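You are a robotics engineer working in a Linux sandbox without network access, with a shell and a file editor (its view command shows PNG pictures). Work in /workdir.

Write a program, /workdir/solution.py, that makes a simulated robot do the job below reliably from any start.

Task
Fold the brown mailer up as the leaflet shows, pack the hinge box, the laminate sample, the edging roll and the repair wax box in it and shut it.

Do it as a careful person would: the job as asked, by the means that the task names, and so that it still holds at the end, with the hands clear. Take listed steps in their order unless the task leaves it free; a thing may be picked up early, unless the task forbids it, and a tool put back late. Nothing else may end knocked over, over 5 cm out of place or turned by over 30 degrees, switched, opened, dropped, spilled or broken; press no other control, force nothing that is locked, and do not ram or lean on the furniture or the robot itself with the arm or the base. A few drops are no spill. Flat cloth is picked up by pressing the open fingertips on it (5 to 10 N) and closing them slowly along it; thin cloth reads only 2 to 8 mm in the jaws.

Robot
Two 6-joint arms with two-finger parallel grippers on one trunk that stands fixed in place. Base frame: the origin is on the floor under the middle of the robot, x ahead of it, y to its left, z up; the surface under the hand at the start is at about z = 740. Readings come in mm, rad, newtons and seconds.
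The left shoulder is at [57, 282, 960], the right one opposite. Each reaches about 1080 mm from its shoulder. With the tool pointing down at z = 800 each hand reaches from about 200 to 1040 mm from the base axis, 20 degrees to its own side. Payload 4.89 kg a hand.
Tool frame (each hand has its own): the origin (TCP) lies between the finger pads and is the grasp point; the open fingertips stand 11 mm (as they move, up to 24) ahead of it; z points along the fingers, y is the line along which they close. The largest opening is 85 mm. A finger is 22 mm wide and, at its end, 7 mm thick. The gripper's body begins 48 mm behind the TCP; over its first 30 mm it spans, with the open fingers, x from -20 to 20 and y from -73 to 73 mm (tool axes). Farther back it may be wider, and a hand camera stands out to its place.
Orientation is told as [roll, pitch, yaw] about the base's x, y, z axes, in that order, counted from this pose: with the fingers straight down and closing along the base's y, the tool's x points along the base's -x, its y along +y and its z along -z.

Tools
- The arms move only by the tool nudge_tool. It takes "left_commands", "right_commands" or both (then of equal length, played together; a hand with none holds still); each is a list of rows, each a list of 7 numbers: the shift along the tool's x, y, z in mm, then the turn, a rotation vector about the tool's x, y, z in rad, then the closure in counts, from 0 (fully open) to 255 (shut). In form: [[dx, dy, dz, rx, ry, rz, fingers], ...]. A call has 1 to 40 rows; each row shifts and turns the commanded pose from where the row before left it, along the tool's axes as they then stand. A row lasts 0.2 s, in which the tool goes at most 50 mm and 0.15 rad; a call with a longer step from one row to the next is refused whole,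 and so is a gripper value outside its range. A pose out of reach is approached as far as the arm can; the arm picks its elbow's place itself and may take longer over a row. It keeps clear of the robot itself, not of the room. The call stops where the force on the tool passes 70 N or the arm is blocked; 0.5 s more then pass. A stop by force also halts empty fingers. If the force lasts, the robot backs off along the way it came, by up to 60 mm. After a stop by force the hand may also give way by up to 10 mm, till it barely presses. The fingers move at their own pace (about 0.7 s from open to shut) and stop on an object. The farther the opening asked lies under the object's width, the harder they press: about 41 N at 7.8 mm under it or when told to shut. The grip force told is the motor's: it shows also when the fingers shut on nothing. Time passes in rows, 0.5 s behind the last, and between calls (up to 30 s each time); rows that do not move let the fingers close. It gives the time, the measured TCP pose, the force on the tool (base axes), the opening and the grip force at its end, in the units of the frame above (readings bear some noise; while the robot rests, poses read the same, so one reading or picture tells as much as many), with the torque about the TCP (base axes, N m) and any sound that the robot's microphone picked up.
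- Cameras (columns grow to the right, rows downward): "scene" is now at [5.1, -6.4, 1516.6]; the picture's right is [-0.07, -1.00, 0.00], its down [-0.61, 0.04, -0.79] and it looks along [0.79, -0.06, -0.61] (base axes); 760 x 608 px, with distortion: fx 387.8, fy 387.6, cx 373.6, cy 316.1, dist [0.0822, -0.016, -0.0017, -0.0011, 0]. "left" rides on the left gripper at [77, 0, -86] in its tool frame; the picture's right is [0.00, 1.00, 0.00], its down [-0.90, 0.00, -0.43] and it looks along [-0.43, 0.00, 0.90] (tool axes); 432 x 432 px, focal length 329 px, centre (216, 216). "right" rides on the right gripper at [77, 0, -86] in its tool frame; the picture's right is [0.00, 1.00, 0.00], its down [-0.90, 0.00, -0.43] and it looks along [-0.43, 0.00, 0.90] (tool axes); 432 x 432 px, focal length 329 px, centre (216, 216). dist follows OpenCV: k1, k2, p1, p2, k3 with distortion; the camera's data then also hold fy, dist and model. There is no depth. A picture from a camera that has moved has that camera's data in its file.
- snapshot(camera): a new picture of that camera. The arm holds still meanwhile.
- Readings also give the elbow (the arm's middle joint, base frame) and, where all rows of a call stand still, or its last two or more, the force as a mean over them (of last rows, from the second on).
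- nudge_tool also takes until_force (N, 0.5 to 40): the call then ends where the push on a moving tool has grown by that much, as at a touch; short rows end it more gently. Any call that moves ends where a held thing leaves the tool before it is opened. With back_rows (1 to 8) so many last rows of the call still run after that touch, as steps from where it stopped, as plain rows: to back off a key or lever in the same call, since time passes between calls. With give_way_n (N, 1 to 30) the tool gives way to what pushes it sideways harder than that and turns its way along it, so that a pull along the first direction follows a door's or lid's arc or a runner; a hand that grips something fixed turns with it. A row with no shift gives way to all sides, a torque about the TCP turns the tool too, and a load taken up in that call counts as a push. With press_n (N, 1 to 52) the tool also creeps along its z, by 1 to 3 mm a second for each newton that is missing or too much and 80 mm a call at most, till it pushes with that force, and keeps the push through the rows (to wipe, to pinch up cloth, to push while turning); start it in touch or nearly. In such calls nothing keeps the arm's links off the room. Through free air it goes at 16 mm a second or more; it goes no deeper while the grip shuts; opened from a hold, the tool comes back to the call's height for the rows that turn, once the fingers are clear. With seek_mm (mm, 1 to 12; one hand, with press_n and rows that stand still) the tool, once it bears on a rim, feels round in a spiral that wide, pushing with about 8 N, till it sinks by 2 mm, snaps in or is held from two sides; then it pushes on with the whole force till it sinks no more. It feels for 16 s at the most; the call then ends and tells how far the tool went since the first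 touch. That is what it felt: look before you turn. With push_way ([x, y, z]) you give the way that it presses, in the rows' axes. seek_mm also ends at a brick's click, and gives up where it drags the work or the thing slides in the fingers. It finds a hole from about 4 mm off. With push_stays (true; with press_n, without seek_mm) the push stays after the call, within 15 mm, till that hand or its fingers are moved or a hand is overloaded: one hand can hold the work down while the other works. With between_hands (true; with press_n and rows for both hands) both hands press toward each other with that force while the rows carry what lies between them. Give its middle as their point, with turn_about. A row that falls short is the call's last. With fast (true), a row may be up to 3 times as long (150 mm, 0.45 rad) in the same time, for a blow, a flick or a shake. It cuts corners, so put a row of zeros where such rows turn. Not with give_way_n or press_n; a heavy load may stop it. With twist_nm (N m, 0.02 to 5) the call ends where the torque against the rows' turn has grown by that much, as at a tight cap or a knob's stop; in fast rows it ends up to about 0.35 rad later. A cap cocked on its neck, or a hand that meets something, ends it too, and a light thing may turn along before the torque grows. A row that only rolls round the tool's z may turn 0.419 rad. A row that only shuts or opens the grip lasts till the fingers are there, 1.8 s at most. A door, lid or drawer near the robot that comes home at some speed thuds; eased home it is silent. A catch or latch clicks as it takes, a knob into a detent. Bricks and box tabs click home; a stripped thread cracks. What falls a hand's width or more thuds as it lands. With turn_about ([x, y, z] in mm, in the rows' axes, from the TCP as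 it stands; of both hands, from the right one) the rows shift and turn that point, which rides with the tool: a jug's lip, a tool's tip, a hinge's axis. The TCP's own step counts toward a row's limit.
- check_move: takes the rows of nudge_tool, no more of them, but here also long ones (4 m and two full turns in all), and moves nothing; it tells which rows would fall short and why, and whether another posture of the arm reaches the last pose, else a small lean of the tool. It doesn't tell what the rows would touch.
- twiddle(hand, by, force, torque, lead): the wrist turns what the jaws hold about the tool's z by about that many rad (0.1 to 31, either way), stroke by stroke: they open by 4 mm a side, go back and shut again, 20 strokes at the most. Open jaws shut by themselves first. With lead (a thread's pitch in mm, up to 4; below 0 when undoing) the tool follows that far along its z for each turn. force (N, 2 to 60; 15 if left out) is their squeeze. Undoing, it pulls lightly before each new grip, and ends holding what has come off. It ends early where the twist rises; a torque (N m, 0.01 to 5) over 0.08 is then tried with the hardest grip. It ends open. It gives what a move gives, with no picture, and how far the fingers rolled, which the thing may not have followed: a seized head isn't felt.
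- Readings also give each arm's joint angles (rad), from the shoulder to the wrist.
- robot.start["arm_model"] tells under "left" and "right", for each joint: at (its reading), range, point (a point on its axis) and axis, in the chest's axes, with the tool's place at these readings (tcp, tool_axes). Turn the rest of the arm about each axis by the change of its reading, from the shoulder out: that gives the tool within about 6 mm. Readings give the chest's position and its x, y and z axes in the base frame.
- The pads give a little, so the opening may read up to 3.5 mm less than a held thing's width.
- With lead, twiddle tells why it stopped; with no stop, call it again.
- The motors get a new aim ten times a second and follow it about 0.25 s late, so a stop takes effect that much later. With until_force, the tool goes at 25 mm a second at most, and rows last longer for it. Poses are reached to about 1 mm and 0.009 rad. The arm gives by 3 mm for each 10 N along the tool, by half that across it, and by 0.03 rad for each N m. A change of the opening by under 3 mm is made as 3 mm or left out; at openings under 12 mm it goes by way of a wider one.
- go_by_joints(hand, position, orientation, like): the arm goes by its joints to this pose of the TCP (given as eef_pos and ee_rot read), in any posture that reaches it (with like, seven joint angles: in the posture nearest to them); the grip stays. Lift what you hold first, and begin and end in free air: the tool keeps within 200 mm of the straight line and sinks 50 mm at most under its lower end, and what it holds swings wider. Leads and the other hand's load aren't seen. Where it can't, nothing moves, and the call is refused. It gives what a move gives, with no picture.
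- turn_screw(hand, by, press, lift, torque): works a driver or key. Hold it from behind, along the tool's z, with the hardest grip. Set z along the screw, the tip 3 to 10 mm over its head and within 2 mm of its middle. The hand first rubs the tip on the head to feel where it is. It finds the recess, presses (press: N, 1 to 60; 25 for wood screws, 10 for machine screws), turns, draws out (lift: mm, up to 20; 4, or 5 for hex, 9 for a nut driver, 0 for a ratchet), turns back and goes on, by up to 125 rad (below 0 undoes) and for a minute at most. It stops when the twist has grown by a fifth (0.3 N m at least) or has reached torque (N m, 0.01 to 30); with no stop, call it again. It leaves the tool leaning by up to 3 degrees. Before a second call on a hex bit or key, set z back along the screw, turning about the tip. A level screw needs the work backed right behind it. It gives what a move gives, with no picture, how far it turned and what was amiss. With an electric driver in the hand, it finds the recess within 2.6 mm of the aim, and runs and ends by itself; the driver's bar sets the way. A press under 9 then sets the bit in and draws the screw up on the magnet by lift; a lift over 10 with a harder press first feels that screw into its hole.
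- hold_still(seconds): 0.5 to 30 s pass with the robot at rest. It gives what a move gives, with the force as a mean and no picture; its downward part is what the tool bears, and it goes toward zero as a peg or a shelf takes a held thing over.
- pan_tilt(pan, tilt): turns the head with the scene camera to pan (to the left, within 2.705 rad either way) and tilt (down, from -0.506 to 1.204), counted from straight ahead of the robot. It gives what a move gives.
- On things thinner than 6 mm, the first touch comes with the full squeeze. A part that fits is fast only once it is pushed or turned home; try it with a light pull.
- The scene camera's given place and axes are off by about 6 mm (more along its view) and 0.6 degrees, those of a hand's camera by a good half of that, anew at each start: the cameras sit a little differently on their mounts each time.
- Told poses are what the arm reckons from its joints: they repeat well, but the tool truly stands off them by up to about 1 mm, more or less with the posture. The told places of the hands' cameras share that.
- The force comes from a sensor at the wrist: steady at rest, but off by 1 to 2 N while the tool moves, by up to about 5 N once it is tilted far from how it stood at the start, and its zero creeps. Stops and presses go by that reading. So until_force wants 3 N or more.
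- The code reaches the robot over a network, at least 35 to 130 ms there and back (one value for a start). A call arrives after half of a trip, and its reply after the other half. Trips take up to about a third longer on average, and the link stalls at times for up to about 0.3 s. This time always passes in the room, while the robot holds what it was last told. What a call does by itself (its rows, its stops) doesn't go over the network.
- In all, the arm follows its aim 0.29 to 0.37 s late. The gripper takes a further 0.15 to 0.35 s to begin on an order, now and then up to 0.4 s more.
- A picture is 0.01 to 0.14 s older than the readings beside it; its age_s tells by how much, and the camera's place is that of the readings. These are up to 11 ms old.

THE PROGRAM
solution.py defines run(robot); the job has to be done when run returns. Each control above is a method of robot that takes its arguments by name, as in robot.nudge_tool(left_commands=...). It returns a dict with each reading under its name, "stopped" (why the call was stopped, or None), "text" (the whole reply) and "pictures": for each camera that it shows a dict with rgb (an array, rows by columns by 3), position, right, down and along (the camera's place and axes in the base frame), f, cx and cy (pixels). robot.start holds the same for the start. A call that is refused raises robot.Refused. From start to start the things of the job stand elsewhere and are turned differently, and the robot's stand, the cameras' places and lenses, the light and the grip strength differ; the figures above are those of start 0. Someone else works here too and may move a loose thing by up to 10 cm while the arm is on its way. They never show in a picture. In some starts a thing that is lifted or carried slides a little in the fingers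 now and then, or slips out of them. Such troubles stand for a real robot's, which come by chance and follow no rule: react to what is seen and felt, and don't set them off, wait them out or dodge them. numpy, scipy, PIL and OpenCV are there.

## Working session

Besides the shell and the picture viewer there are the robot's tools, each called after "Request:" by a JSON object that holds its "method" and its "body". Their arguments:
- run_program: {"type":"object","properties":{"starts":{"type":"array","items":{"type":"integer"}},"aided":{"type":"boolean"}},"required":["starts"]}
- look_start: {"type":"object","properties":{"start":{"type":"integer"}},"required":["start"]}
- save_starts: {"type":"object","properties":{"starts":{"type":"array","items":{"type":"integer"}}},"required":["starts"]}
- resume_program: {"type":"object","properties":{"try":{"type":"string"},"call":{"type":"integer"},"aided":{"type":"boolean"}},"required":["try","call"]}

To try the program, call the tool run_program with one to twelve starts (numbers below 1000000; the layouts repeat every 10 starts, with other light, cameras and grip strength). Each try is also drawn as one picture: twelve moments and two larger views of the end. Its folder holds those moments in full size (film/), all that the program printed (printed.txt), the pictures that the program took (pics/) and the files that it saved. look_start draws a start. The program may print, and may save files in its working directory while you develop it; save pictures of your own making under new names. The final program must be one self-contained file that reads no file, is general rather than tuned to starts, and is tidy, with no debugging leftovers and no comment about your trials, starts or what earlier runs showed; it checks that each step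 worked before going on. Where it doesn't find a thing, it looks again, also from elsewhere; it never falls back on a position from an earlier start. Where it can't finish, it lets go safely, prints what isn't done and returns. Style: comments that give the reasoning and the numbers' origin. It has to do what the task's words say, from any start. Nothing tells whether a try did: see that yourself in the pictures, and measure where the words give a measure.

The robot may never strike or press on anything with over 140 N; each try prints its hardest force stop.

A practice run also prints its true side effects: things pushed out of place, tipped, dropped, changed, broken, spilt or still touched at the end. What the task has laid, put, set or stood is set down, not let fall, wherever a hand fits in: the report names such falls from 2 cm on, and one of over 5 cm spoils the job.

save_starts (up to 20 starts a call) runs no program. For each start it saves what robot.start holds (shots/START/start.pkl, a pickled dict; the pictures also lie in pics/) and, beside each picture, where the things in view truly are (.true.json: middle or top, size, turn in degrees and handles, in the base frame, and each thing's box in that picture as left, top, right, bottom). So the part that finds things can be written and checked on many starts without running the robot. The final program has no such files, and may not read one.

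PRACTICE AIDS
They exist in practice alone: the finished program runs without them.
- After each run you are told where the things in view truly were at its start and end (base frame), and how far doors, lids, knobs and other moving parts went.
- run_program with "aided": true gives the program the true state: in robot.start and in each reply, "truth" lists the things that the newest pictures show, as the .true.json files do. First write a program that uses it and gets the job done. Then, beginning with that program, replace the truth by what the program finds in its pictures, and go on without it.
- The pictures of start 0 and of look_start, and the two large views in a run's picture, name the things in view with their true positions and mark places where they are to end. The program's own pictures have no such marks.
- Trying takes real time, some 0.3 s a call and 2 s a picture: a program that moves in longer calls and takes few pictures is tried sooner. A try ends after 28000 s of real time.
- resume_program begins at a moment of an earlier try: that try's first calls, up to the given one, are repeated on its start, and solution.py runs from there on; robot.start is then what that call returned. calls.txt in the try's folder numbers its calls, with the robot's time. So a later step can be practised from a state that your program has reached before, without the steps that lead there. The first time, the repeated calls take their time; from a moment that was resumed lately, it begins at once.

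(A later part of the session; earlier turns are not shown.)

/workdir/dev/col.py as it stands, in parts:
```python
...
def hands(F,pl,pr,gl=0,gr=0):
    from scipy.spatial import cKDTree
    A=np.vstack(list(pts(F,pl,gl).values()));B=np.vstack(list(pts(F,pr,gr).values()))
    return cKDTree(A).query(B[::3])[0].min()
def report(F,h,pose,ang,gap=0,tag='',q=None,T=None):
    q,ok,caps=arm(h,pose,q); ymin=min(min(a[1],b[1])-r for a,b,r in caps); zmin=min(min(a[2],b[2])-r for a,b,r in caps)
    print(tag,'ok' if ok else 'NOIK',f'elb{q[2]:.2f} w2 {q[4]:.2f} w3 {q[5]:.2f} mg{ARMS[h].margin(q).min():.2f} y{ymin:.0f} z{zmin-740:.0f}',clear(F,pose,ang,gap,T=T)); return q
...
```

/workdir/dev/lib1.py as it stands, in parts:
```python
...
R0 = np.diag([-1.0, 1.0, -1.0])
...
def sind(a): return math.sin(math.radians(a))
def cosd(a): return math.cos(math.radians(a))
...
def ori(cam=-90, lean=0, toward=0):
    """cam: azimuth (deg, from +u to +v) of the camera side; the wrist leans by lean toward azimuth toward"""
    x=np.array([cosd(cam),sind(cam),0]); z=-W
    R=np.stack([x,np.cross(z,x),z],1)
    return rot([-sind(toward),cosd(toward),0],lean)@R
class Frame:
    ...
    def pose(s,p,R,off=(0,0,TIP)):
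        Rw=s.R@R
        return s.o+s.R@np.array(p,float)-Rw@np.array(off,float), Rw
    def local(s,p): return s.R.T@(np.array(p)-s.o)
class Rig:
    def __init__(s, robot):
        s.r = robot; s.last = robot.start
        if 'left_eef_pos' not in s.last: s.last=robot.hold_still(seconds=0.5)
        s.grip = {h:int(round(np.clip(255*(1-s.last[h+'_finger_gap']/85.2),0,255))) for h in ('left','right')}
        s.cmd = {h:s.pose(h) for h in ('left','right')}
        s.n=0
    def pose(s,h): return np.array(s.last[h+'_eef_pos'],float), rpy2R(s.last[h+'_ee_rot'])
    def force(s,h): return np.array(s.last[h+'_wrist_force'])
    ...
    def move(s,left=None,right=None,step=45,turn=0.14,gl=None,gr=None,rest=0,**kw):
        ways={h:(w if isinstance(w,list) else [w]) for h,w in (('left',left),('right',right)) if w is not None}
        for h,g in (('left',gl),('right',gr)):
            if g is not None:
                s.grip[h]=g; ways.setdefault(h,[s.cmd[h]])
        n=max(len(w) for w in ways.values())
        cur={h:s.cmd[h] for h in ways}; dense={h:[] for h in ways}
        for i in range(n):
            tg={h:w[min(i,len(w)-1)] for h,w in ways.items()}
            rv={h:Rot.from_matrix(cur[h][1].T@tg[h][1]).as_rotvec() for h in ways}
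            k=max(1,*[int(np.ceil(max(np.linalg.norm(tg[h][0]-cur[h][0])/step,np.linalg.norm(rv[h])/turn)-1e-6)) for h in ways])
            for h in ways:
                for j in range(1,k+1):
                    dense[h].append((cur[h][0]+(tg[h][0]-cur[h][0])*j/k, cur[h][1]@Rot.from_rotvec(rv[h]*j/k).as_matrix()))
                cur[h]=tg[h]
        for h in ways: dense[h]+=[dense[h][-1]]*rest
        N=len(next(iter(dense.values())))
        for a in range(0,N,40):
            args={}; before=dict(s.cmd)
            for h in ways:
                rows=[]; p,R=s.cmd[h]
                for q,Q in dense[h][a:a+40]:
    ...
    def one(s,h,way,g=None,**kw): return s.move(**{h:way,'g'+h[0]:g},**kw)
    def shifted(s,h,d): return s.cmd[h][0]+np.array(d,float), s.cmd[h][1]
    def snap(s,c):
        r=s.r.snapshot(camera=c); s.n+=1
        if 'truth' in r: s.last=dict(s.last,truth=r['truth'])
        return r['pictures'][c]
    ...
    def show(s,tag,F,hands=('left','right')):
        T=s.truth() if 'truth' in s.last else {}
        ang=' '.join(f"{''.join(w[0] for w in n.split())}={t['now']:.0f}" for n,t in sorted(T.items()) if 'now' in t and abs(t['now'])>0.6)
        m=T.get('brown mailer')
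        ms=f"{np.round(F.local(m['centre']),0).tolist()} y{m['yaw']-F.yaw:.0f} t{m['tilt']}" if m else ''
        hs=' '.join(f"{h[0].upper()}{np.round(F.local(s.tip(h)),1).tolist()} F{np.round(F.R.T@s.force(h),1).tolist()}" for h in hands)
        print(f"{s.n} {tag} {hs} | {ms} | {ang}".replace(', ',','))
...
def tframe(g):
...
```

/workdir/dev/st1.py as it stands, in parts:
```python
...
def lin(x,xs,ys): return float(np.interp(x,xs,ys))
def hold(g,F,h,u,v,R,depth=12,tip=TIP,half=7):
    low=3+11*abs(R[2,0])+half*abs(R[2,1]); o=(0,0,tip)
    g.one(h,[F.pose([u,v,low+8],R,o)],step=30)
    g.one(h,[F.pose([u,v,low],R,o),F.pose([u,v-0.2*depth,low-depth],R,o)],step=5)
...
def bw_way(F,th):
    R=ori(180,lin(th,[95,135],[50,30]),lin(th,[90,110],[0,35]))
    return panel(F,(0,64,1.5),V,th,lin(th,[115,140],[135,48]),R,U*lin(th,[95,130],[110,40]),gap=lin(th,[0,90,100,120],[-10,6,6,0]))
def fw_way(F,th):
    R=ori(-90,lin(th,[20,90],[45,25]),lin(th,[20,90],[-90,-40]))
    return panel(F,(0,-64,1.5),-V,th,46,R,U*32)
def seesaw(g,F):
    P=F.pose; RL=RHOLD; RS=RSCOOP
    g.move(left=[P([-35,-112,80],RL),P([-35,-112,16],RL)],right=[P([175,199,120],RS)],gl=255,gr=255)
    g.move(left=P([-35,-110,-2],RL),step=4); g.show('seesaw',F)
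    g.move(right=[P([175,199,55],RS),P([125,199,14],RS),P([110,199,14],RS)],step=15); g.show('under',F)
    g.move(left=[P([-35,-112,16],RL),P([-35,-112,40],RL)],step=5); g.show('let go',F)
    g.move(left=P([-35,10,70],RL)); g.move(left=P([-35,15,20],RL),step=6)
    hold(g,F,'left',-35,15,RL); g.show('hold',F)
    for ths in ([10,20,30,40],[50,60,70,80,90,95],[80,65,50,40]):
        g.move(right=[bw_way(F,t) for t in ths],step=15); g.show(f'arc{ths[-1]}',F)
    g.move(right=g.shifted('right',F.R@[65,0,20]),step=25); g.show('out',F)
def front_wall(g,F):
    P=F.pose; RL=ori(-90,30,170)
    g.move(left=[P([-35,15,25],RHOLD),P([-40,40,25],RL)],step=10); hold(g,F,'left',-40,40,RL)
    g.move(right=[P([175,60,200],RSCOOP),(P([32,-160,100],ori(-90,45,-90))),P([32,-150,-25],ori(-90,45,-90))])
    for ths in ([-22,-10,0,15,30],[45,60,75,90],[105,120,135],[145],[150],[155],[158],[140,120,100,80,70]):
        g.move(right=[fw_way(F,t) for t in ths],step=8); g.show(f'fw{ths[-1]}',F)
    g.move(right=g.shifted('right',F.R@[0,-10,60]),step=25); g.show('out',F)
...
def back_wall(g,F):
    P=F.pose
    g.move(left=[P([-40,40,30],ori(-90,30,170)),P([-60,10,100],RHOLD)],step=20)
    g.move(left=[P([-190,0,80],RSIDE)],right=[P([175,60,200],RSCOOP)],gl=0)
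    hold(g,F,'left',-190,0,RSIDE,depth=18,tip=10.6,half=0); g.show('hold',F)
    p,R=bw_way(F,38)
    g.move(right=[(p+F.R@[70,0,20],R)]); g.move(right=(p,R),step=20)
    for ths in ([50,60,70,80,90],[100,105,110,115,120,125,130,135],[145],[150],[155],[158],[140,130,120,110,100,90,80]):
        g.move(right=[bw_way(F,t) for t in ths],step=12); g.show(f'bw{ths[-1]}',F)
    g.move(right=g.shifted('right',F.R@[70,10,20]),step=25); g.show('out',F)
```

```bash
cd /workdir/dev; python3 - <<'E'
s=open('st1.py').read()
s=s.replace("U*lin(th,[95,130],[110,40]),gap=lin(th,[0,90,100,120],[-10,6,6,0]))","U*lin(th,[95,130],[72,40]),gap=lin(th,[0,60,90,100,120],[0,0,5,5,0]))")
s=s.replace("g.move(left=P([-35,-110,-2],RL),step=4)","g.move(left=P([-35,-109,-8],RL),step=4)")
s=s.replace("P([125,199,14],RS),P([110,199,14],RS)]","P([130,199,13],RS),P([112,199,13],RS)]")
s=s.replace("    for ths in ([10,20,30,40]","    g.move(right=P([72,199,13],RS),step=10); g.show('in',F)\n    for ths in ([10,20,30,40]")
s=s.replace("g.shifted('right',F.R@[65,0,20])","g.shifted('right',F.R@[100,0,20])").replace("F.R@[70,0,20],R)]","F.R@[100,0,20],R)]").replace("F.R@[70,10,20]","F.R@[100,10,20]")
s=s.replace("bw_way(F,38)","bw_way(F,32)").replace("[80,65,50,40]","[80,65,50,35]")
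s=s.replace("P([-40,40,25],RL)],step=10); hold(g,F,'left',-40,40,RL)","P([-30,22,25],RL)],step=10); hold(g,F,'left',-30,22,RL,depth=20)").replace("P([-40,40,30],ori(-90,30,170))","P([-30,22,30],ori(-90,30,170))")
s=s.replace("-V,th,46,R,U*32)","-V,th,lin(th,[120,160],[48,43]),R,U*32)")
s=s.replace("[145],[150],[155],[158],[140,120","[145],[155],[160],[140,120").replace("[145],[150],[155],[158],[140,130","[145],[155],[160],[140,130")
open('st1.py','w').write(s)
E
cd ..; cat dev/lib1.py dev/st1.py > solution.py; cat >> solution.py <<'E'
def run(robot):
    g=Rig(robot); g.snap('scene')
    F=tframe(g); print(F.o,F.yaw)
    seesaw(g,F); g.snap('scene'); F=tframe(g)
    front_wall(g,F); g.snap('scene'); F=tframe(g)
    back_wall(g,F); g.snap('scene')
E
sed -n 10,16p runs/014_start4/calls.txt
```

```text
10 16.0 s nudge_tool
11 17.3 s nudge_tool
12 19.5 s nudge_tool
13 20.9 s nudge_tool
14 24.5 s nudge_tool
15 26.1 s nudge_tool
16 28.9 s nudge_tool
```

Request:
{"method": "resume_program", "body": {"try": "014_start4", "call": 13, "aided": true}}

```text
start 4: the program ran to its end; ended at 105 s after 42 calls; force stops 0; side effects: spares mailer left inner is still touched; picture: runs/015_start4/film.png
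truly, at the start (base frame, mm): brown mailer middle [745.0, 28.0, 741.0], turned -101.0 degrees; hinge box middle [750.0, 361.0, 749.0], turned -165.0 degrees; brown mailer inside top [749.0, 28.0, 743.0], turned -101.0 degrees; laminate sample middle [797.0, -330.0, 749.0], turned -84.0 degrees; edging roll middle [701.0, -380.0, 749.0], turned 41.0 degrees; repair wax box middle [930.0, 274.0, 748.0], turned 171.0 degrees; brown mailer left front ear middle [678.0, 173.0, 741.0], turned to -0.0 degrees (shut 90.0, open 0.0); brown mailer left wall top middle [778.0, 195.0, 741.0], turned to 0.0 degrees (shut 90.0, open 0.0); brown mailer left outer wall middle [771.0, 161.0, 741.0], turned to 0.0 degrees (shut 90.0, open 0.0); brown mailer left inner wall middle [784.0, 229.0, 741.0], turned to 0.0 degrees (shut 90.0, open 0.0); brown mailer front wall middle [652.0, 47.0, 741.0], turned to 0.0 degrees (shut 90.0, open 0.0); brown mailer right inner wall middle [706.0, -172.0, 741.0], turned to 0.0 degrees (shut 90.0, open 0.0); brown mailer right wall top middle [713.0, -138.0, 741.0], turned to 0.0 degrees (shut 90.0, open 0.0); brown mailer left back ear middle [862.0, 137.0, 741.0], turned to 0.0 degrees (shut 90.0, open 0.0); brown mailer right outer wall middle [719.0, -104.0, 741.0], turned to 0.0 degrees (shut 90.0, open 0.0); brown mailer right back ear middle [813.0, -116.0, 741.0], turned to 0.0 degrees (shut 90.0, open 0.0)
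truly, at the end (base frame, mm): brown mailer middle [706.0, 13.0, 742.0], turned -78.0 degrees; hinge box middle [750.0, 361.0, 749.0], turned -165.0 degrees; brown mailer inside top [710.0, 14.0, 743.0], turned -78.0 degrees; laminate sample middle [797.0, -330.0, 749.0], turned -84.0 degrees; edging roll middle [701.0, -380.0, 749.0], turned 41.0 degrees; repair wax box middle [930.0, 274.0, 748.0], turned 171.0 degrees; brown mailer left inner wall middle [664.0, 213.0, 741.0], turned to 0.5 degrees (shut 90.0, open 0.0); brown mailer left wall top middle [671.0, 179.0, 741.0], turned to -0.5 degrees (shut 90.0, open 0.0); brown mailer left outer wall middle [678.0, 145.0, 742.0], turned to -0.0 degrees (shut 90.0, open 0.0); brown mailer left back ear middle [752.0, 154.0, 770.0], turned to -6.5 degrees (shut 90.0, open 0.0); brown mailer right lid wing middle [812.0, -81.0, 867.0], turned to 24.1 degrees (shut 90.0, open 0.0); brown mailer left front ear middle [603.0, 121.0, 770.0], turned to -18.1 degrees (shut 90.0, open 0.0); brown mailer right back ear middle [805.0, -98.0, 770.0], turned to -6.5 degrees (shut 90.0, open 0.0); brown mailer left lid wing middle [779.0, 146.0, 864.0], turned to -11.2 degrees (shut 90.0, open 0.0); brown mailer right inner wall middle [747.0, -187.0, 742.0], turned to -0.2 degrees (shut 90.0, open 0.0); brown mailer right wall top middle [740.0, -154.0, 742.0], turned to -0.1 degrees (shut 90.0, open 0.0)
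truly, parts that move: brown mailer left front ear turns from 90 (shut) to 0 (open) degrees: -0 at the start, -37.6 to 4.3 on the way, -18.1 at the end; brown mailer left wall top turns from 90 (shut) to 0 (open) degrees: 0 at the start, -0.5 to 3.9 on the way, -0.5 at the end; brown mailer left outer wall turns from 90 (shut) to 0 (open) degrees: 0 at the start, 0 to 3.6 on the way, -0 at the end; brown mailer left inner wall turns from 90 (shut) to 0 (open) degrees: 0 at the start, 0 to 1.2 on the way, 0.5 at the end; brown mailer front wall turns from 90 (shut) to 0 (open) degrees: 0 at the start, -4.4 to 150 on the way, 80.3 at the end; brown mailer right inner wall turns from 90 (shut) to 0 (open) degrees: 0 at the start, -0.2 to 0 on the way, -0.2 at the end; brown mailer right wall top turns from 90 (shut) to 0 (open) degrees: 0 at the start, -0.1 to 0 on the way, -0.1 at the end; brown mailer left back ear turns from 90 (shut) to 0 (open) degrees: 0 at the start, -18.4 to 1.3 on the way, -6.5 at the end
rlw=25
13 arc35 L[-36.0,11.7,6.3] F[-3.5,-4.0,15.7] R[71.7,181.9,69.3] F[-0.5,-0.2,-0.9] | [-4.0,0.0,1.0] y9 t0 | bw=52 lfe=1 l=2 rlw=32
14 out L[-36.0,11.7,6.3] F[-3.5,-3.9,15.2] R[170.7,183.2,88.3] F[-0.3,-0.7,-0.8] | [-4.0,0.0,1.0] y9 t0 | bw=38 lfe=1 rlw=24
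20 fw30 L[-29.5,21.5,3.7] F[-2.9,-0.5,31.2] R[31.5,-111.1,14.9] F[-2.0,-3.3,-5.1] | [-0.0,0.0,2.0] y0 t0 | bw=38 fw=35 lfe=1
21 fw90 L[-29.4,21.5,3.7] F[-2.2,-0.4,31.1] R[31.8,-76.3,49.8] F[-1.3,-3.8,-3.6] | [-0.0,0.0,1.0] y0 t0 | bw=38 fw=90 lfe=1
22 fw135 L[-29.3,21.6,3.7] F[-2.3,-0.2,31.2] R[31.7,-37.3,42.1] F[-0.5,-3.6,-0.6] | [-0.0,0.0,1.0] y0 t0 | bw=38 fw=133
23 fw145 L[-29.4,21.6,3.7] F[-2.0,0.6,30.8] R[31.7,-31.7,36.5] F[-0.4,-7.5,4.0] | [-0.0,0.0,1.0] y0 t0 | bw=38 fw=140 lfe=-8 rfe=-8
24 fw155 L[-29.4,21.6,3.7] F[-2.0,0.7,30.4] R[31.5,-27.4,31.2] F[0.5,-9.3,10.0] | [-0.0,0.0,1.0] y0 t0 | bw=38 fw=146 lfe=-25 rfe=-25
25 fw160 L[-29.4,21.6,3.7] F[-1.9,1.3,30.4] R[31.8,-25.6,28.1] F[0.2,-8.3,11.5] | [-0.0,0.0,1.0] y0 t0 | bw=38 fw=150 lfe=-38 rfe=-38
26 fw70 L[-29.3,21.6,3.7] F[-2.1,0.2,30.8] R[31.5,-91.5,42.3] F[-0.7,-0.5,-0.6] | [-0.0,0.0,1.0] y0 t0 | bw=38 fw=80 lfe=-18 rfe=-18
27 out L[-29.3,21.6,3.7] F[-2.4,0.5,30.7] R[31.5,-101.6,102.8] F[-0.8,-1.0,-1.3] | [-0.0,0.0,1.0] y0 t0 | bw=38 fw=80 lfe=-18 llw=-1 rfe=-18
32 hold L[-186.0,-0.7,-8.1] F[-1.7,-0.5,33.9] R[174.5,61.1,201.0] F[0.3,1.0,-1.0] | [-0.0,-2.0,2.0] y0 t0 | bw=38 fw=80 lfe=-18 llw=-1 rlw=24
35 bw90 L[-189.5,-4.4,-8.9] F[-11.0,-7.3,34.5] R[71.7,79.0,137.1] F[0.5,1.4,-0.9] | [-9.0,5.0,20.0] y3 t7 | lbe=-2 lfe=-18 liw=1 llw=-1 low=2 lwt=4 l=4 rlw=35
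36 bw135 L[-189.1,-4.3,-8.7] F[-9.3,-6.5,35.1] R[39.6,24.8,56.0] F[0.6,1.2,2.9] | [-7.0,4.0,2.0] y3 t0 | bw=135 lbe=-1 lfe=-18 llw=-11 l=4 rbe=-1 rlw=24
37 bw145 L[-189.1,-4.4,-8.7] F[-9.1,-6.2,34.1] R[40.0,32.3,41.8] F[-0.4,3.9,11.0] | [-7.0,4.0,1.0] y3 t0 | bw=140 lbe=-5 lfe=-18 l=2 rbe=-5 rlw=24
38 bw155 L[-189.1,-4.4,-8.7] F[-8.7,-6.1,34.0] R[40.3,29.9,38.9] F[-1.3,12.5,16.7] | [-7.0,4.0,1.0] y3 t0 | bw=143 lbe=-11 lfe=-18 l=2 rbe=-11 rlw=24
39 bw160 L[-189.1,-4.4,-8.7] F[-8.8,-6.0,33.8] R[40.5,28.4,36.8] F[-1.3,12.9,21.4] | [-7.0,4.0,1.0] y3 t0 | bw=146 lbe=-18 lfe=-18 l=2 rbe=-18 rlw=24
40 bw80 L[-189.0,-4.4,-8.7] F[-9.0,-6.4,34.1] R[71.0,101.8,133.4] F[0.4,-0.1,-0.7] | [-7.0,4.0,2.0] y3 t0 | lbe=-6 lfe=-18 llw=-11 l=1 rbe=-6 rlw=24
41 out L[-189.0,-4.4,-8.7] F[-9.7,-6.5,34.7] R[171.7,112.3,151.9] F[-0.5,1.0,-1.4] | [-7.0,4.0,2.0] y3 t0 | lbe=-6 lfe=-18 llw=-11 rbe=-6 rlw=24
```

```bash
cd /workdir; head -12 runs/015_start4/printed.txt | cut -c1-220; ls runs/015_start4/pics
```

```text
[702.92642603   0.80046474 740.        ] -90.64137202531944
3 seesaw L[-34.8,-109.5,-5.7] F[0.8,-0.9,2.9] R[174.3,199.9,120.1] F[-0.1,-0.8,-1.5] | [-0.0,-4.0,23.0] y-0 t15 | fw=-4
4 under L[-34.8,-109.5,-6.0] F[1.5,-1.0,3.1] R[110.8,199.0,13.4] F[-0.7,0.2,-0.8] | [-0.0,-4.0,24.0] y-0 t16 | bw=-1 fw=-4
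5 let go L[-35.2,-112.4,40.2] F[0.7,-0.3,-2.2] R[111.0,199.1,13.4] F[-0.5,0.4,-1.2] | [-0.0,-3.0,20.0] y-0 t11 | bw=-1 fw=-1 lfe=2 rlw=1
9 hold L[-35.2,14.7,6.4] F[-1.7,2.8,14.5] R[111.3,199.0,13.3] F[0.5,-0.3,-2.9] | [-2.0,-1.0,1.0] y2 t0 | bw=12 lbe=1 lfe=1 low=1 l=6 rlw=20
10 in L[-36.8,13.1,6.2] F[-5.7,-0.9,15.7] R[73.4,200.4,15.2] F[5.9,3.0,-1.1] | [-4.0,1.0,1.0] y8 t0 | bw=7 lbe=1 lfe=1 l=6 rlw=45
11 arc40 L[-36.8,14.6,6.4] F[-5.8,3.0,14.9] R[72.2,176.2,78.0] F[2.3,-0.1,-4.7] | [-4.0,4.0,1.0] y11 t0 | bw=39 lbe=1 lfe=1 l=6 rlw=47
12 arc95 L[-36.1,11.6,6.4] F[-3.2,-4.5,15.4] R[72.8,68.0,138.6] F[2.6,3.1,-0.7] | [-4.0,0.0,1.0] y9 t0 | bw=93 llw=-4 l=10 rlw=25
13 arc35 L[-36.0,11.7,6.3] F[-3.5,-4.0,15.7] R[71.7,181.9,69.3] F[-0.5,-0.2,-0.9] | [-4.0,0.0,1.0] y9 t0 | bw=52 lfe=1 l=2 rlw=32
14 out L[-36.0,11.7,6.3] F[-3.5,-3.9,15.2] R[170.7,183.2,88.3] F[-0.3,-0.7,-0.8] | [-4.0,0.0,1.0] y9 t0 | bw=38 lfe=1 rlw=24
20 fw30 L[-29.5,21.5,3.7] F[-2.9,-0.5,31.2] R[31.5,-111.1,14.9] F[-2.0,-3.3,-5.1] | [-0.0,0.0,2.0] y0 t0 | bw=38 fw=35 lfe=1
21 fw90 L[-29.4,21.5,3.7] F[-2.2,-0.4,31.1] R[31.8,-76.3,49.8] F[-1.3,-3.8,-3.6] | [-0.0,0.0,1.0] y0 t0 | bw=38 fw=90 lfe=1
018_scene.json
018_scene.png
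037_scene.json
037_scene.png
053_scene.json
053_scene.png
072_scene.json
072_scene.png
```

```bash
cd /workdir; cat > dev/crop.py <<'E'
import sys,cv2,numpy as np
# usage: crop.py x0,y0,x1,y1 scale files...
x0,y0,x1,y1=map(int,sys.argv[1].split(',')); s=float(sys.argv[2])
ims=[cv2.resize(cv2.imread(f)[y0:y1,x0:x1],None,fx=s,fy=s,interpolation=cv2.INTER_CUBIC) for f in sys.argv[3:]]
n=min(len(ims),3); ims+=[ims[0]*0]*(-len(ims)%n)
cv2.imwrite('/tmp/c.png',np.vstack([np.hstack(ims[i:i+n]) for i in range(0,len(ims),n)]))
E
python3 dev/crop.py 250,210,470,400 2.2 runs/015_start4/pics/0{37,53,72}_scene.png
```

```text
(no output)
```

View /tmp/c.png

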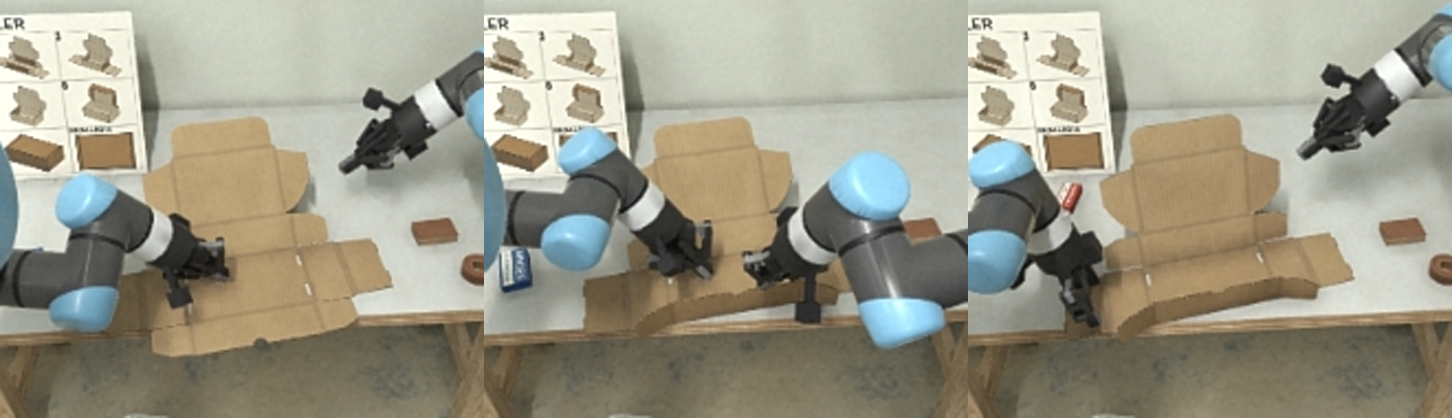

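```bash
cd /workdir/dev; cat > st2.py <<'E'
HAND={1:'right',-1:'left'}
def az(s,a): return a if s>0 else 180-a
def ear_way(F,s,f,ph,th=80):
    if f>0: R=ori(az(s,0) if s>0 else 180,lin(ph,[40,130],[32,22]),az(s,lin(ph,[0,120],[0,-65])))
    else: R=ori(az(s,0) if s>0 else 180,lin(ph,[40,130],[15,8]),az(s,0))
    d=np.array([s*cosd(ph),-f*sind(ph),0]); n=np.array([s*sind(ph),f*cosd(ph),0])
    p=np.array([100*s,f*(64+30/math.tan(math.radians(th))),24])+44*d+n*(1.5+11*abs(n@R[:,0])+7*abs(n@R[:,1]))
    return F.pose(p,R)
def ear(g,F,s,f,start=-35):
    h=HAND[s]; p,R=ear_way(F,s,f,start)
    g.one(h,[(p+F.R@[s*70,0,70],R)],g=255); g.one(h,[(p+F.R@[s*50,0,0],R),(p,R)],step=25)
    g.one(h,[ear_way(F,s,f,a) for a in range(start+15,91,15)],step=15); g.show('ear90',F)
    g.one(h,[ear_way(F,s,f,a) for a in (105,120,135,148)],step=15); g.show('ear148',F)
    g.one(h,[ear_way(F,s,f,a) for a in (130,110,90,70,55)],step=25)
    g.one(h,g.shifted(h,F.R@[s*40,0,80])); g.show('earout',F)
def ext(gap): return math.sqrt(56.8**2-(gap/2-5.4)**2)-43+10.6
def counts(gap): return int(round(np.clip(255*(1-gap/85.2),0,255)))
RV=ori(-90,0,0)
def chain_way(F,s,a,G,pre=0,slip=0):
    """a: sum of the three creases' angles"""
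    off=(0,s*(G/2+7),ext(G))
    if a<=90:
        L=130.3-pre; p=np.array([103.4+L*cosd(a)+1.5*sind(a),1.5+L*sind(a)-1.7-slip])
    else:
        c=a-90; c1=min(90,c*0.8); r=lin(c,[0,90],[48,46])
        p=np.array([103.4-6.8*sind(c1)-r*sind(c)+1.5*cosd(c),64.4+6.8*cosd(c1)+r*cosd(c)+1.5*sind(c)])
    return F.pose([s*p[0],-10,p[1]],RV,off)
def chain(g,F,s,G=55):
    h=HAND[s]; off=(0,s*(G/2+7),ext(G))
    g.one(h,[F.pose([s*245,-10,90],RV,off),F.pose([s*245,-10,8],RV,off)],g=counts(G)); print(g.last[h+'_finger_gap'])
    g.one(h,[F.pose([s*243,-10,-0.3],RV,off)],step=4); g.show('down',F)
    g.one(h,[chain_way(F,s,0,G,5)],step=4); g.show('pre',F)
    for As in ([2,5,8,12],[16,22,28,34,40],[50,60,70,80,90]):
        g.one(h,[chain_way(F,s,a,G,lin(a,[40,70],[5,0]),lin(a,[40,70],[0,12])) for a in As],step=8); g.show(f'ch{As[-1]}',F)
    for As in ([100,110,120],[135,150],[165,180]):
        g.one(h,[chain_way(F,s,a,G) for a in As],step=8); g.show(f'ch{As[-1]}',F)
    g.snap('scene')
def roll(g,F,s,G=55):
    h=HAND[s]
    for Gn,w,uo in ((G,56,111),(G,42,108),(45,32,106),(33,27,105),(22,25,105),(14,25,105),(8,25,105)):
        g.one(h,F.pose([s*(uo-Gn/2),-10,w],RV,(0,0,ext(Gn))),step=5)
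        g.one(h,g.cmd[h],g=counts(Gn)); g.show(f'roll{Gn} {g.last[h+"_finger_gap"]} {g.last[h+"_grip_force"]}',F)
    g.snap('scene')
    g.one(h,g.cmd[h],g=counts(30)); g.show('open',F)
    g.one(h,g.shifted(h,[0,0,70]),step=20); g.snap('scene'); g.show('up',F)
E
cat > /tmp/t.py <<'E'
import sys; sys.path.insert(0,'/workdir/dev')
from col import *
exec(open('/workdir/dev/st1.py').read());exec(open('/workdir/dev/st2.py').read())
F=Frame(700,0,-90); P=F.pose
q=None
for f,n in ((1,'rbe'),(-1,'rfe')):
  for ph in (-35,0,30,60,90,120,148):
    q=report(F,'right',ear_way(F,1,f,ph),{'bw':80,'fw':80,'rlw':24,'rbe':75,n:ph},tag=f'{n}{ph}',q=q)
hl=P([-40,0,9],ori(-90,30,180))
A={'bw':80,'fw':80,'rbe':90,'rfe':90}
report(F,'left',hl,A)
for a in (0,45,90,135,180):
    c=max(0,a-90); c1=min(90,c*.8); p=chain_way(F,1,a,55)
    q=report(F,'right',p,dict(A,row=min(a,90),rwt=c1,riw=c-c1),gap=55,tag=f'ch{a} {hands(F,hl,p,0,55):.0f}',q=q)
E
python3 /tmp/t.py
```

```text
rbe-35 ok elb1.31 w2 1.01 w3 -1.55 mg1.05 y-459 z87 pad-rbe:-1 fin-rbe:-1
rbe0 ok elb1.42 w2 1.01 w3 -1.57 mg1.11 y-472 z87 pad-rbe:-1 fin-rbe:-1
rbe30 ok elb1.63 w2 1.04 w3 -1.51 mg1.18 y-468 z87 pad-rbe:1 fin-rbe:-1 link-rbe:10
rbe60 ok elb1.76 w2 1.16 w3 -1.44 mg1.11 y-439 z90 pad-rbe:1 fin-rbe:2 link-rbe:10
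rbe90 ok elb1.78 w2 1.33 w3 -1.36 mg1.08 y-413 z93 pad-rbe:-0 fin-rbe:5 link-rbe:11 link-rlw:6
rbe120 ok elb1.73 w2 1.50 w3 -1.30 mg1.13 y-387 z96 pad-rbe:-1 fin-rbe:3
rbe148 ok elb1.65 w2 1.51 w3 -1.28 mg1.19 y-377 z97 pad-rbe:-1 fin-rbe:0
rfe-35 ok elb1.93 w2 1.31 w3 -1.40 mg0.94 y-423 z102 pad-rfe:-1 fin-rfe:-1 link-rfe:8
rfe0 ok elb1.87 w2 1.31 w3 -1.44 mg1.00 y-429 z102 pad-rfe:-1 fin-rfe:-1 link-rfe:9
rfe30 ok elb1.81 w2 1.31 w3 -1.44 mg1.05 y-429 z102 pad-rfe:0 fin-rfe:-1 link-rfe:8
rfe60 ok elb1.73 w2 1.34 w3 -1.42 mg1.13 y-421 z103 pad-rfe:1 fin-rfe:2 link-rfe:7
rfe90 ok elb1.65 w2 1.38 w3 -1.37 mg1.22 y-407 z104 pad-rfe:-0 fin-rfe:5 link-rfe:2
rfe120 ok elb1.60 w2 1.42 w3 -1.33 mg1.25 y-393 z105 pad-rfe:-1 fin-rfe:1 link-rfe:3
rfe148 ok elb1.59 w2 1.44 w3 -1.29 mg1.25 y-382 z105 pad-rfe:-1 fin-fw:9 fin-rfe:-1 link-fw:9 link-rfe:2
 ok elb1.59 w2 1.06 w3 0.20 mg1.15 y60 z74 pad-base:2 pad-table:5 fin-base:5 fin-table:8
ch0 230 ok elb1.71 w2 1.57 w3 0.03 mg1.15 y-458 z78 pad-riw:-1 pad-table:-0 fin-riw:3 fin-table:6
ch45 203 ok elb1.63 w2 1.57 w3 0.09 mg1.23 y-439 z170 pad-riw:-0 fin-riw:3
ch90 126 ok elb1.49 w2 1.57 w3 0.22 mg1.37 y-407 z208 pad-riw:0 fin-riw:3
ch135 80 ok elb1.45 w2 1.57 w3 0.28 mg1.32 y-389 z182 pad-riw:-0 fin-riw:1
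ch180 55 ok elb1.45 w2 1.57 w3 0.30 mg1.26 y-378 z146 pad-row:9 pad-rwt:9 pad-riw:-0 fin-riw:6
```

```bash
cd /workdir; tail -2 runs/015_start4/calls.txt; cat >> dev/lib1.py <<'E'
def sync(g,*hs):
    for h in hs: g.cmd[h]=g.pose(h)
E
cat dev/lib1.py dev/st1.py dev/st2.py > solution.py; cat >> solution.py <<'E'
def run(robot):
    g=Rig(robot); g.grip['left']=0; g.snap('scene')
    F=tframe(g); print(F.o,F.yaw)
    ear(g,F,1,1); ear(g,F,1,-1); g.snap('scene')
    g.one('left',g.shifted('left',[0,0,110]),step=15); sync(g,'left'); g.snap('scene'); F=tframe(g)
    RL=ori(-90,30,180)
    g.one('left',[F.pose([-60,0,110],RL)],g=255); hold(g,F,'left',-35,0,RL,depth=20)
    chain(g,F,1); roll(g,F,1)
E
```

```text
54 105.1 s nudge_tool
55 105.1 s snapshot
```

Request:
{"method": "resume_program", "body": {"try": "015_start4", "call": 55, "aided": true}}

```text
start 4: the program crashed; ended at 108 s after 2 calls; force stops 0; side effects: spares mailer left inner is still touched; picture: runs/016_start4/film.png
truly, at the start (base frame, mm): brown mailer middle [745.0, 28.0, 741.0], turned -101.0 degrees; hinge box middle [750.0, 361.0, 749.0], turned -165.0 degrees; brown mailer inside top [749.0, 28.0, 743.0], turned -101.0 degrees; laminate sample middle [797.0, -330.0, 749.0], turned -84.0 degrees; edging roll middle [701.0, -380.0, 749.0], turned 41.0 degrees; repair wax box middle [930.0, 274.0, 748.0], turned 171.0 degrees; brown mailer left front ear middle [678.0, 173.0, 741.0], turned to -0.0 degrees (shut 90.0, open 0.0); brown mailer left wall top middle [778.0, 195.0, 741.0], turned to 0.0 degrees (shut 90.0, open 0.0); brown mailer left outer wall middle [771.0, 161.0, 741.0], turned to 0.0 degrees (shut 90.0, open 0.0); brown mailer left inner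 wall middle [784.0, 229.0, 741.0], turned to 0.0 degrees (shut 90.0, open 0.0); brown mailer front wall middle [652.0, 47.0, 741.0], turned to 0.0 degrees (shut 90.0, open 0.0); brown mailer right inner wall middle [706.0, -172.0, 741.0], turned to 0.0 degrees (shut 90.0, open 0.0); brown mailer right wall top middle [713.0, -138.0, 741.0], turned to 0.0 degrees (shut 90.0, open 0.0); brown mailer left back ear middle [862.0, 137.0, 741.0], turned to 0.0 degrees (shut 90.0, open 0.0); brown mailer right outer wall middle [719.0, -104.0, 741.0], turned to 0.0 degrees (shut 90.0, open 0.0); brown mailer right back ear middle [813.0, -116.0, 741.0], turned to 0.0 degrees (shut 90.0, open 0.0)
truly, at the end (base frame, mm): brown mailer middle [706.0, 13.0, 742.0], turned -78.0 degrees; hinge box middle [750.0, 361.0, 749.0], turned -165.0 degrees; brown mailer inside top [710.0, 14.0, 743.0], turned -78.0 degrees; laminate sample middle [797.0, -330.0, 749.0], turned -84.0 degrees; edging roll middle [701.0, -380.0, 749.0], turned 41.0 degrees; repair wax box middle [930.0, 274.0, 748.0], turned 171.0 degrees; brown mailer left inner wall middle [664.0, 213.0, 741.0], turned to 0.5 degrees (shut 90.0, open 0.0); brown mailer left wall top middle [671.0, 179.0, 741.0], turned to -0.5 degrees (shut 90.0, open 0.0); brown mailer left outer wall middle [678.0, 145.0, 742.0], turned to -0.0 degrees (shut 90.0, open 0.0); brown mailer left back ear middle [752.0, 154.0, 770.0], turned to -6.5 degrees (shut 90.0, open 0.0); brown mailer right lid wing middle [812.0, -81.0, 867.0], turned to 24.1 degrees (shut 90.0, open 0.0); brown mailer left front ear middle [603.0, 121.0, 770.0], turned to -18.1 degrees (shut 90.0, open 0.0); brown mailer right back ear middle [805.0, -98.0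, 770.0], turned to -6.5 degrees (shut 90.0, open 0.0); brown mailer left lid wing middle [779.0, 146.0, 864.0], turned to -11.2 degrees (shut 90.0, open 0.0); brown mailer right inner wall middle [748.0, -187.0, 742.0], turned to -0.2 degrees (shut 90.0, open 0.0); brown mailer right wall top middle [740.0, -154.0, 742.0], turned to -0.1 degrees (shut 90.0, open 0.0)
truly, parts that move: brown mailer left front ear turns from 90 (shut) to 0 (open) degrees: -0 at the start, -37.6 to 4.3 on the way, -18.1 at the end; brown mailer left wall top turns from 90 (shut) to 0 (open) degrees: 0 at the start, -0.5 to 3.9 on the way, -0.5 at the end; brown mailer left outer wall turns from 90 (shut) to 0 (open) degrees: 0 at the start, 0 to 3.6 on the way, -0 at the end; brown mailer left inner wall turns from 90 (shut) to 0 (open) degrees: 0 at the start, 0 to 1.2 on the way, 0.5 at the end; brown mailer front wall turns from 90 (shut) to 0 (open) degrees: 0 at the start, -4.4 to 150 on the way, 80.3 at the end; brown mailer right inner wall turns from 90 (shut) to 0 (open) degrees: 0 at the start, -0.2 to 0 on the way, -0.2 at the end; brown mailer right wall top turns from 90 (shut) to 0 (open) degrees: 0 at the start, -0.1 to 0 on the way, -0.1 at the end; brown mailer left back ear turns from 90 (shut) to 0 (open) degrees: 0 at the start, -18.4 to 1.3 on the way, -6.5 at the end
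[705.65195068  12.81047458 740.        ] -78.16678177478099
TEXT 2 ['right hand out of reach, approached as far as the arm can: row 13 (row 13: joint 6 at its end (1 is at the shoulder); short by 2.0 mm and 0.105 rad)']
Traceback (most recent call last):
  File "solution.py", line 220, in run
    ear(g,F,1,1); ear(g,F,1,-1); g.snap('scene')
    ~~~^^^^^^^^^
  File "solution.py", line 182, in ear
    g.one(h,[(p+F.R@[s*70,0,70],R)],g=255); g.one(h,[(p+F.R@[s*50,0,0],R),(p,R)],step=25)
    ~~~~~^^^^^^^^^^^^^^^^^^^^^^^^^^^^^^^^^
  File "solution.py", line 74, in one
    def one(s,h,way,g=None,**kw): return s.move(**{h:way,'g'+h[0]:g},**kw)
                                         ~~~~~~^^^^^^^^^^^^^^^^^^^^^^^^^^^
  File "solution.py", line 72, in move
    if 'out of reach' in s.last['text'] or 'short' in s.last['text']: raise RuntimeError('short')
                                                                      ^^^^^^^^^^^^^^^^^^^^^^^^^^^
RuntimeError: short
```

```bash
cd /workdir; python3 - <<'E'
s=open('dev/lib1.py').read()
s=s.replace("class Rig:",'''def split(R):
    up=-R[:,2]; ax=np.cross(W,up); n=np.linalg.norm(ax); sw=ax/max(n,1e-9)*math.atan2(n,up[2])
    T=Rot.from_rotvec(-sw).as_matrix()@R@R0.T
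    return np.array([sw[0],sw[1],math.atan2(T[1,0],T[0,0])])
def join(a): return Rot.from_rotvec([a[0],a[1],0]).as_matrix()@Rot.from_rotvec([0,0,a[2]]).as_matrix()@R0
class Rig:''')
s=s.replace("rv={h:Rot.from_matrix(cur[h][1].T@tg[h][1]).as_rotvec() for h in ways}","rv={h:split(tg[h][1])-split(cur[h][1]) for h in ways}")
s=s.replace("np.linalg.norm(rv[h])/turn)","np.linalg.norm(rv[h])*1.15/turn)")
s=s.replace("cur[h][1]@Rot.from_rotvec(rv[h]*j/k).as_matrix()))","join(split(cur[h][1])+rv[h]*j/k)))")
open('dev/lib1.py','w').write(s)
E
tail -8 solution.py > dev/run.py; head -1 dev/run.py; cat > mk <<'E'
#!/bin/sh
cd /workdir; cat dev/lib1.py dev/st?.py dev/run.py > solution.py; python3 -m py_compile solution.py
E
chmod +x mk; ./mk
```

```text
def run(robot):
```

Request:
{"method": "resume_program", "body": {"try": "015_start4", "call": 55, "aided": true}}

```text
start 4: the program ran to its end; ended at 174 s after 47 calls; force stops 0; side effects: spares mailer is still touched; picture: runs/017_start4/film.png
truly, at the start (base frame, mm): brown mailer middle [745.0, 28.0, 741.0], turned -101.0 degrees; hinge box middle [750.0, 361.0, 749.0], turned -165.0 degrees; brown mailer inside top [749.0, 28.0, 743.0], turned -101.0 degrees; laminate sample middle [797.0, -330.0, 749.0], turned -84.0 degrees; edging roll middle [701.0, -380.0, 749.0], turned 41.0 degrees; repair wax box middle [930.0, 274.0, 748.0], turned 171.0 degrees; brown mailer left front ear middle [678.0, 173.0, 741.0], turned to -0.0 degrees (shut 90.0, open 0.0); brown mailer left wall top middle [778.0, 195.0, 741.0], turned to 0.0 degrees (shut 90.0, open 0.0); brown mailer left outer wall middle [771.0, 161.0, 741.0], turned to 0.0 degrees (shut 90.0, open 0.0); brown mailer left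 inner wall middle [784.0, 229.0, 741.0], turned to 0.0 degrees (shut 90.0, open 0.0); brown mailer front wall middle [652.0, 47.0, 741.0], turned to 0.0 degrees (shut 90.0, open 0.0); brown mailer right inner wall middle [706.0, -172.0, 741.0], turned to 0.0 degrees (shut 90.0, open 0.0); brown mailer right wall top middle [713.0, -138.0, 741.0], turned to 0.0 degrees (shut 90.0, open 0.0); brown mailer left back ear middle [862.0, 137.0, 741.0], turned to 0.0 degrees (shut 90.0, open 0.0); brown mailer right outer wall middle [719.0, -104.0, 741.0], turned to 0.0 degrees (shut 90.0, open 0.0); brown mailer right back ear middle [813.0, -116.0, 741.0], turned to 0.0 degrees (shut 90.0, open 0.0)
truly, at the end (base frame, mm): brown mailer middle [706.0, 12.0, 741.0], turned -78.0 degrees; hinge box middle [750.0, 361.0, 749.0], turned -165.0 degrees; brown mailer inside top [710.0, 13.0, 743.0], turned -78.0 degrees; laminate sample middle [797.0, -330.0, 749.0], turned -84.0 degrees; edging roll middle [701.0, -380.0, 749.0], turned 41.0 degrees; brown mailer front wall middle [636.0, -3.0, 772.0], turned to 74.6 degrees (shut 90.0, open 0.0); brown mailer back wall middle [779.0, 27.0, 772.0], turned to 72.2 degrees (shut 90.0, open 0.0); brown mailer left outer wall middle [679.0, 144.0, 742.0], turned to 0.1 degrees (shut 90.0, open 0.0); brown mailer right front ear middle [683.0, -109.0, 777.0], turned to 62.1 degrees (shut 90.0, open 0.0); brown mailer right lid wing middle [809.0, -73.0, 868.0], turned to 58.3 degrees (shut 90.0, open 0.0); brown mailer right back ear middle [775.0, -83.0, 779.0], turned to 74.4 degrees (shut 90.0, open 0.0); brown mailer left back ear middle [754.0, 154.0, 769.0], turned to -6.0 degrees (shut 90.0, open 0.0); brown mailer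 left front ear middle [601.0, 120.0, 768.0], turned to -18.1 degrees (shut 90.0, open 0.0); brown mailer right outer wall middle [734.0, -120.0, 742.0], turned to 0.4 degrees (shut 90.0, open 0.0); brown mailer left wall top middle [671.0, 178.0, 742.0], turned to -0.4 degrees (shut 90.0, open 0.0); brown mailer right wall top middle [742.0, -154.0, 742.0], turned to -0.1 degrees (shut 90.0, open 0.0)
truly, parts that move: brown mailer left front ear turns from 90 (shut) to 0 (open) degrees: -0 at the start, -18.1 to -0 on the way, -18.1 at the end; brown mailer left wall top turns from 90 (shut) to 0 (open) degrees: 0 at the start, -0.5 to 0.3 on the way, -0.4 at the end; brown mailer left outer wall turns from 90 (shut) to 0 (open) degrees: 0 at the start, 0 to 3.5 on the way, 0.1 at the end; brown mailer left inner wall turns from 90 (shut) to 0 (open) degrees: 0 at the start, 0 to 0.6 on the way, 0.4 at the end; brown mailer front wall turns from 90 (shut) to 0 (open) degrees: 0 at the start, 0 to 88 on the way, 74.6 at the end; brown mailer right inner wall turns from 90 (shut) to 0 (open) degrees: 0 at the start, -0.2 to 4.3 on the way, -0.2 at the end; brown mailer right wall top turns from 90 (shut) to 0 (open) degrees: 0 at the start, -0.1 to 4.7 on the way, -0.1 at the end; brown mailer left back ear turns from 90 (shut) to 0 (open) degrees: 0 at the start, -6.5 to 0 on the way, -6 at the end
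3] | [0.0,0.0,1.0] y0 t0 | bw=72 fw=74 lbe=-6 lfe=-18 l=1
22 pre L[-35.2,0.2,3.1] F[-2.3,1.3,33.3] R[264.1,-9.7,-4.3] F[2.7,-0.1,0.4] | [0.0,0.0,1.0] y0 t0 | bw=72 fw=74 lbe=-6 lfe=-18 l=1
23 ch12 L[-35.2,0.2,3.1] F[-2.3,1.2,33.6] R[261.7,-9.7,21.4] F[2.2,0.6,-0.8] | [0.0,0.0,1.0] y0 t0 | bw=72 fw=74 lbe=-6 lfe=-18 l=1 riw=4 row=7 rwt=5
24 ch40 L[-35.2,0.2,3.1] F[-2.3,1.1,33.6] R[234.7,-9.3,75.6] F[0.1,0.8,-1.0] | [0.0,0.0,1.0] y0 t0 | bw=72 fw=74 lbe=-6 lfe=-18 rfe=75
25 ch90 L[-35.2,0.2,3.1] F[-1.7,1.5,33.2] R[139.8,-9.5,112.4] F[-0.3,0.1,-0.5] | [0.0,0.0,1.0] y0 t0 | bw=72 fw=74 lbe=-6 lfe=-18 rbe=74 rfe=75 rlw=58
26 ch120 L[-35.2,0.2,3.1] F[-2.3,0.6,34.1] R[112.8,-9.0,107.2] F[-0.5,0.8,-0.1] | [0.0,0.0,1.0] y0 t0 | bw=72 fw=74 lbe=-6 lfe=-18 rbe=74 rfe=75 rlw=58
27 ch150 L[-35.2,0.2,3.1] F[-2.3,1.1,33.5] R[93.4,-9.2,87.9] F[-0.3,0.4,-0.2] | [0.0,0.0,1.0] y0 t0 | bw=72 fw=74 lbe=-6 lfe=-18 rbe=74 rfe=75 rlw=58
28 ch180 L[-35.2,0.2,3.1] F[-1.9,1.0,33.6] R[85.5,-9.9,62.5] F[0.2,-0.4,-0.2] | [0.0,0.0,1.0] y0 t0 | bw=72 fw=74 lbe=-6 lfe=-18 rbe=74 rfe=75 rlw=58
31 roll55 56.0 1.7 L[-35.2,0.2,3.1] F[-2.4,1.3,33.4] R[85.0,-7.6,53.6] F[0.8,4.2,5.2] | [0.0,0.0,1.0] y0 t0 | bw=72 fw=76 lbe=-6 lfe=-18 rbe=74 rfe=74 rlw=58
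33 roll55 55.6 0.0 L[-35.2,0.1,3.1] F[-2.5,0.7,33.7] R[81.0,-9.1,36.2] F[-0.0,-0.1,-0.6] | [0.0,-1.0,1.0] y0 t0 | bw=72 fw=75 lbe=-6 lfe=-18 rbe=74 rfe=71 rlw=58
35 roll45 44.8 0.0 L[-35.2,0.1,3.1] F[-2.4,0.7,33.6] R[84.7,-9.4,28.1] F[-0.5,0.5,-0.2] | [0.0,-1.0,1.0] y0 t0 | bw=72 fw=75 lbe=-6 lfe=-18 rbe=74 rfe=67 rlw=58
37 roll33 32.9 0.1 L[-35.2,0.1,3.1] F[-2.6,1.0,33.6] R[89.3,-9.3,24.5] F[-0.1,0.9,-0.7] | [0.0,-1.0,1.0] y0 t0 | bw=72 fw=75 lbe=-6 lfe=-18 rbe=74 rfe=65 rlw=58
39 roll22 21.7 0.0 L[-35.2,0.1,3.1] F[-2.9,1.0,33.7] R[95.2,-9.2,23.4] F[-0.6,0.5,-0.5] | [0.0,-1.0,1.0] y0 t0 | bw=72 fw=75 lbe=-6 lfe=-18 rbe=74 rfe=65 rlw=58
41 roll14 13.6 0.1 L[-35.2,0.1,3.1] F[-2.5,0.9,33.5] R[98.2,-8.9,23.6] F[-0.3,0.3,-0.3] | [0.0,-1.0,1.0] y0 t0 | bw=72 fw=75 lbe=-6 lfe=-18 rbe=74 rfe=65 rlw=58
43 roll8 7.3 0.1 L[-35.2,0.1,3.1] F[-2.6,0.6,33.6] R[101.4,-9.1,23.8] F[0.1,0.2,-0.8] | [0.0,-1.0,1.0] y0 t0 | bw=72 fw=75 lbe=-6 lfe=-18 rbe=74 rfe=65 rlw=58
45 open L[-35.2,0.1,3.1] F[-2.4,0.7,33.7] R[101.4,-9.6,24.4] F[-0.8,0.2,-1.1] | [0.0,-1.0,1.0] y0 t0 | bw=72 fw=75 lbe=-6 lfe=-18 rbe=74 rfe=62 rlw=58
47 up L[-35.2,0.1,3.1] F[-2.4,1.3,33.5] R[100.7,-9.8,94.3] F[-1.1,0.3,-0.9] | [0.0,-1.0,1.0] y0 t0 | bw=72 fw=75 lbe=-6 lfe=-18 rbe=74 rfe=62 rlw=58
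```

```bash
cd /workdir; head -13 runs/017_start4/printed.txt | cut -c1-220; sed -n 56,82p runs/017_start4/calls.txt | tr '\n' ';'
```

```text
[705.65195068  12.81047458 740.        ] -78.16678177478099
4 ear90 L[-181.5,1.0,-8.9] F[-8.2,-5.6,34.1] R[117.4,27.1,24.9] F[2.3,0.5,-0.4] | [-0.0,0.0,3.0] y0 t1 | lbe=-6 lfe=-18 low=1 rbe=82 rfe=-18 rlw=30
5 ear148 L[-181.5,1.0,-8.9] F[-8.4,-5.9,33.7] R[69.5,36.0,24.4] F[3.0,-1.1,0.1] | [-0.0,0.0,10.0] y0 t4 | bw=75 lbe=-6 lfe=-18 low=4 rbe=148 rfe=-18 rlw=118
7 earout L[-181.5,1.0,-8.9] F[-9.8,-5.4,33.5] R[177.1,42.4,104.3] F[-0.9,0.1,-1.5] | [-0.0,0.0,2.0] y0 t0 | lbe=-6 lfe=-18 rbe=74 rfe=-18 rlw=58
10 ear90 L[-181.5,1.0,-9.0] F[-6.0,-5.1,34.0] R[116.2,-25.6,23.6] F[1.0,-0.7,-0.7] | [0.0,1.0,2.0] y0 t0 | fw=88 lbe=-6 lfe=-18 rbe=74 rfe=85
11 ear148 L[-181.4,1.1,-9.0] F[-6.1,-5.1,33.5] R[69.1,-33.7,24.0] F[-0.0,1.2,0.0] | [0.0,1.0,2.0] y0 t0 | bw=72 fw=76 lbe=-6 lfe=-18 rbe=74 rfe=148
13 earout L[-181.5,1.1,-9.1] F[-7.6,-4.4,33.5] R[176.6,-40.3,104.0] F[-0.2,-0.2,-0.5] | [0.0,1.0,2.0] y0 t0 | lbe=-6 lfe=-18 rbe=74 rfe=75 rlw=58
STOP 15 stopped in row 4 (left hand): the held thing left the tool; the commanded pose is now the measured one
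55.6
21 down L[-35.2,0.2,3.1] F[-2.4,1.1,33.7] R[277.5,-9.0,-3.9] F[-0.0,0.3,-0.3] | [0.0,0.0,1.0] y0 t0 | bw=72 fw=74 lbe=-6 lfe=-18 l=1
22 pre L[-35.2,0.2,3.1] F[-2.3,1.3,33.3] R[264.1,-9.7,-4.3] F[2.7,-0.1,0.4] | [0.0,0.0,1.0] y0 t0 | bw=72 fw=74 lbe=-6 lfe=-18 l=1
23 ch12 L[-35.2,0.2,3.1] F[-2.3,1.2,33.6] R[261.7,-9.7,21.4] F[2.2,0.6,-0.8] | [0.0,0.0,1.0] y0 t0 | bw=72 fw=74 lbe=-6 lfe=-18 l=1 riw=4 row=7 rwt=5
24 ch40 L[-35.2,0.2,3.1] F[-2.3,1.1,33.6] R[234.7,-9.3,75.6] F[0.1,0.8,-1.0] | [0.0,0.0,1.0] y0 t0 | bw=72 fw=74 lbe=-6 lfe=-18 rfe=75
56 105.2 s snapshot;57 111.2 s nudge_tool;58 113.0 s nudge_tool;59 115.2 s nudge_tool;60 116.9 s nudge_tool;61 118.5 s nudge_tool;62 119.5 s nudge_tool;63 121.0 s nudge_tool;64 122.6 s nudge_tool;65 125.0 s nudge_tool;66 126.6 s nudge_tool;67 128.2 s nudge_tool;68 129.2 s nudge_tool;69 129.3 s snapshot;70 130.5 s nudge_tool;71 130.5 s snapshot;72 134.0 s nudge_tool;73 135.4 s nudge_tool;74 137.4 s nudge_tool;75 141.2 s nudge_tool;76 142.4 s nudge_tool;77 143.9 s nudge_tool;78 145.5 s nudge_tool;79 148.1 s nudge_tool;80 151.8 s nudge_tool;81 153.6 s nudge_tool;82 155.0 s nudge_tool;
```

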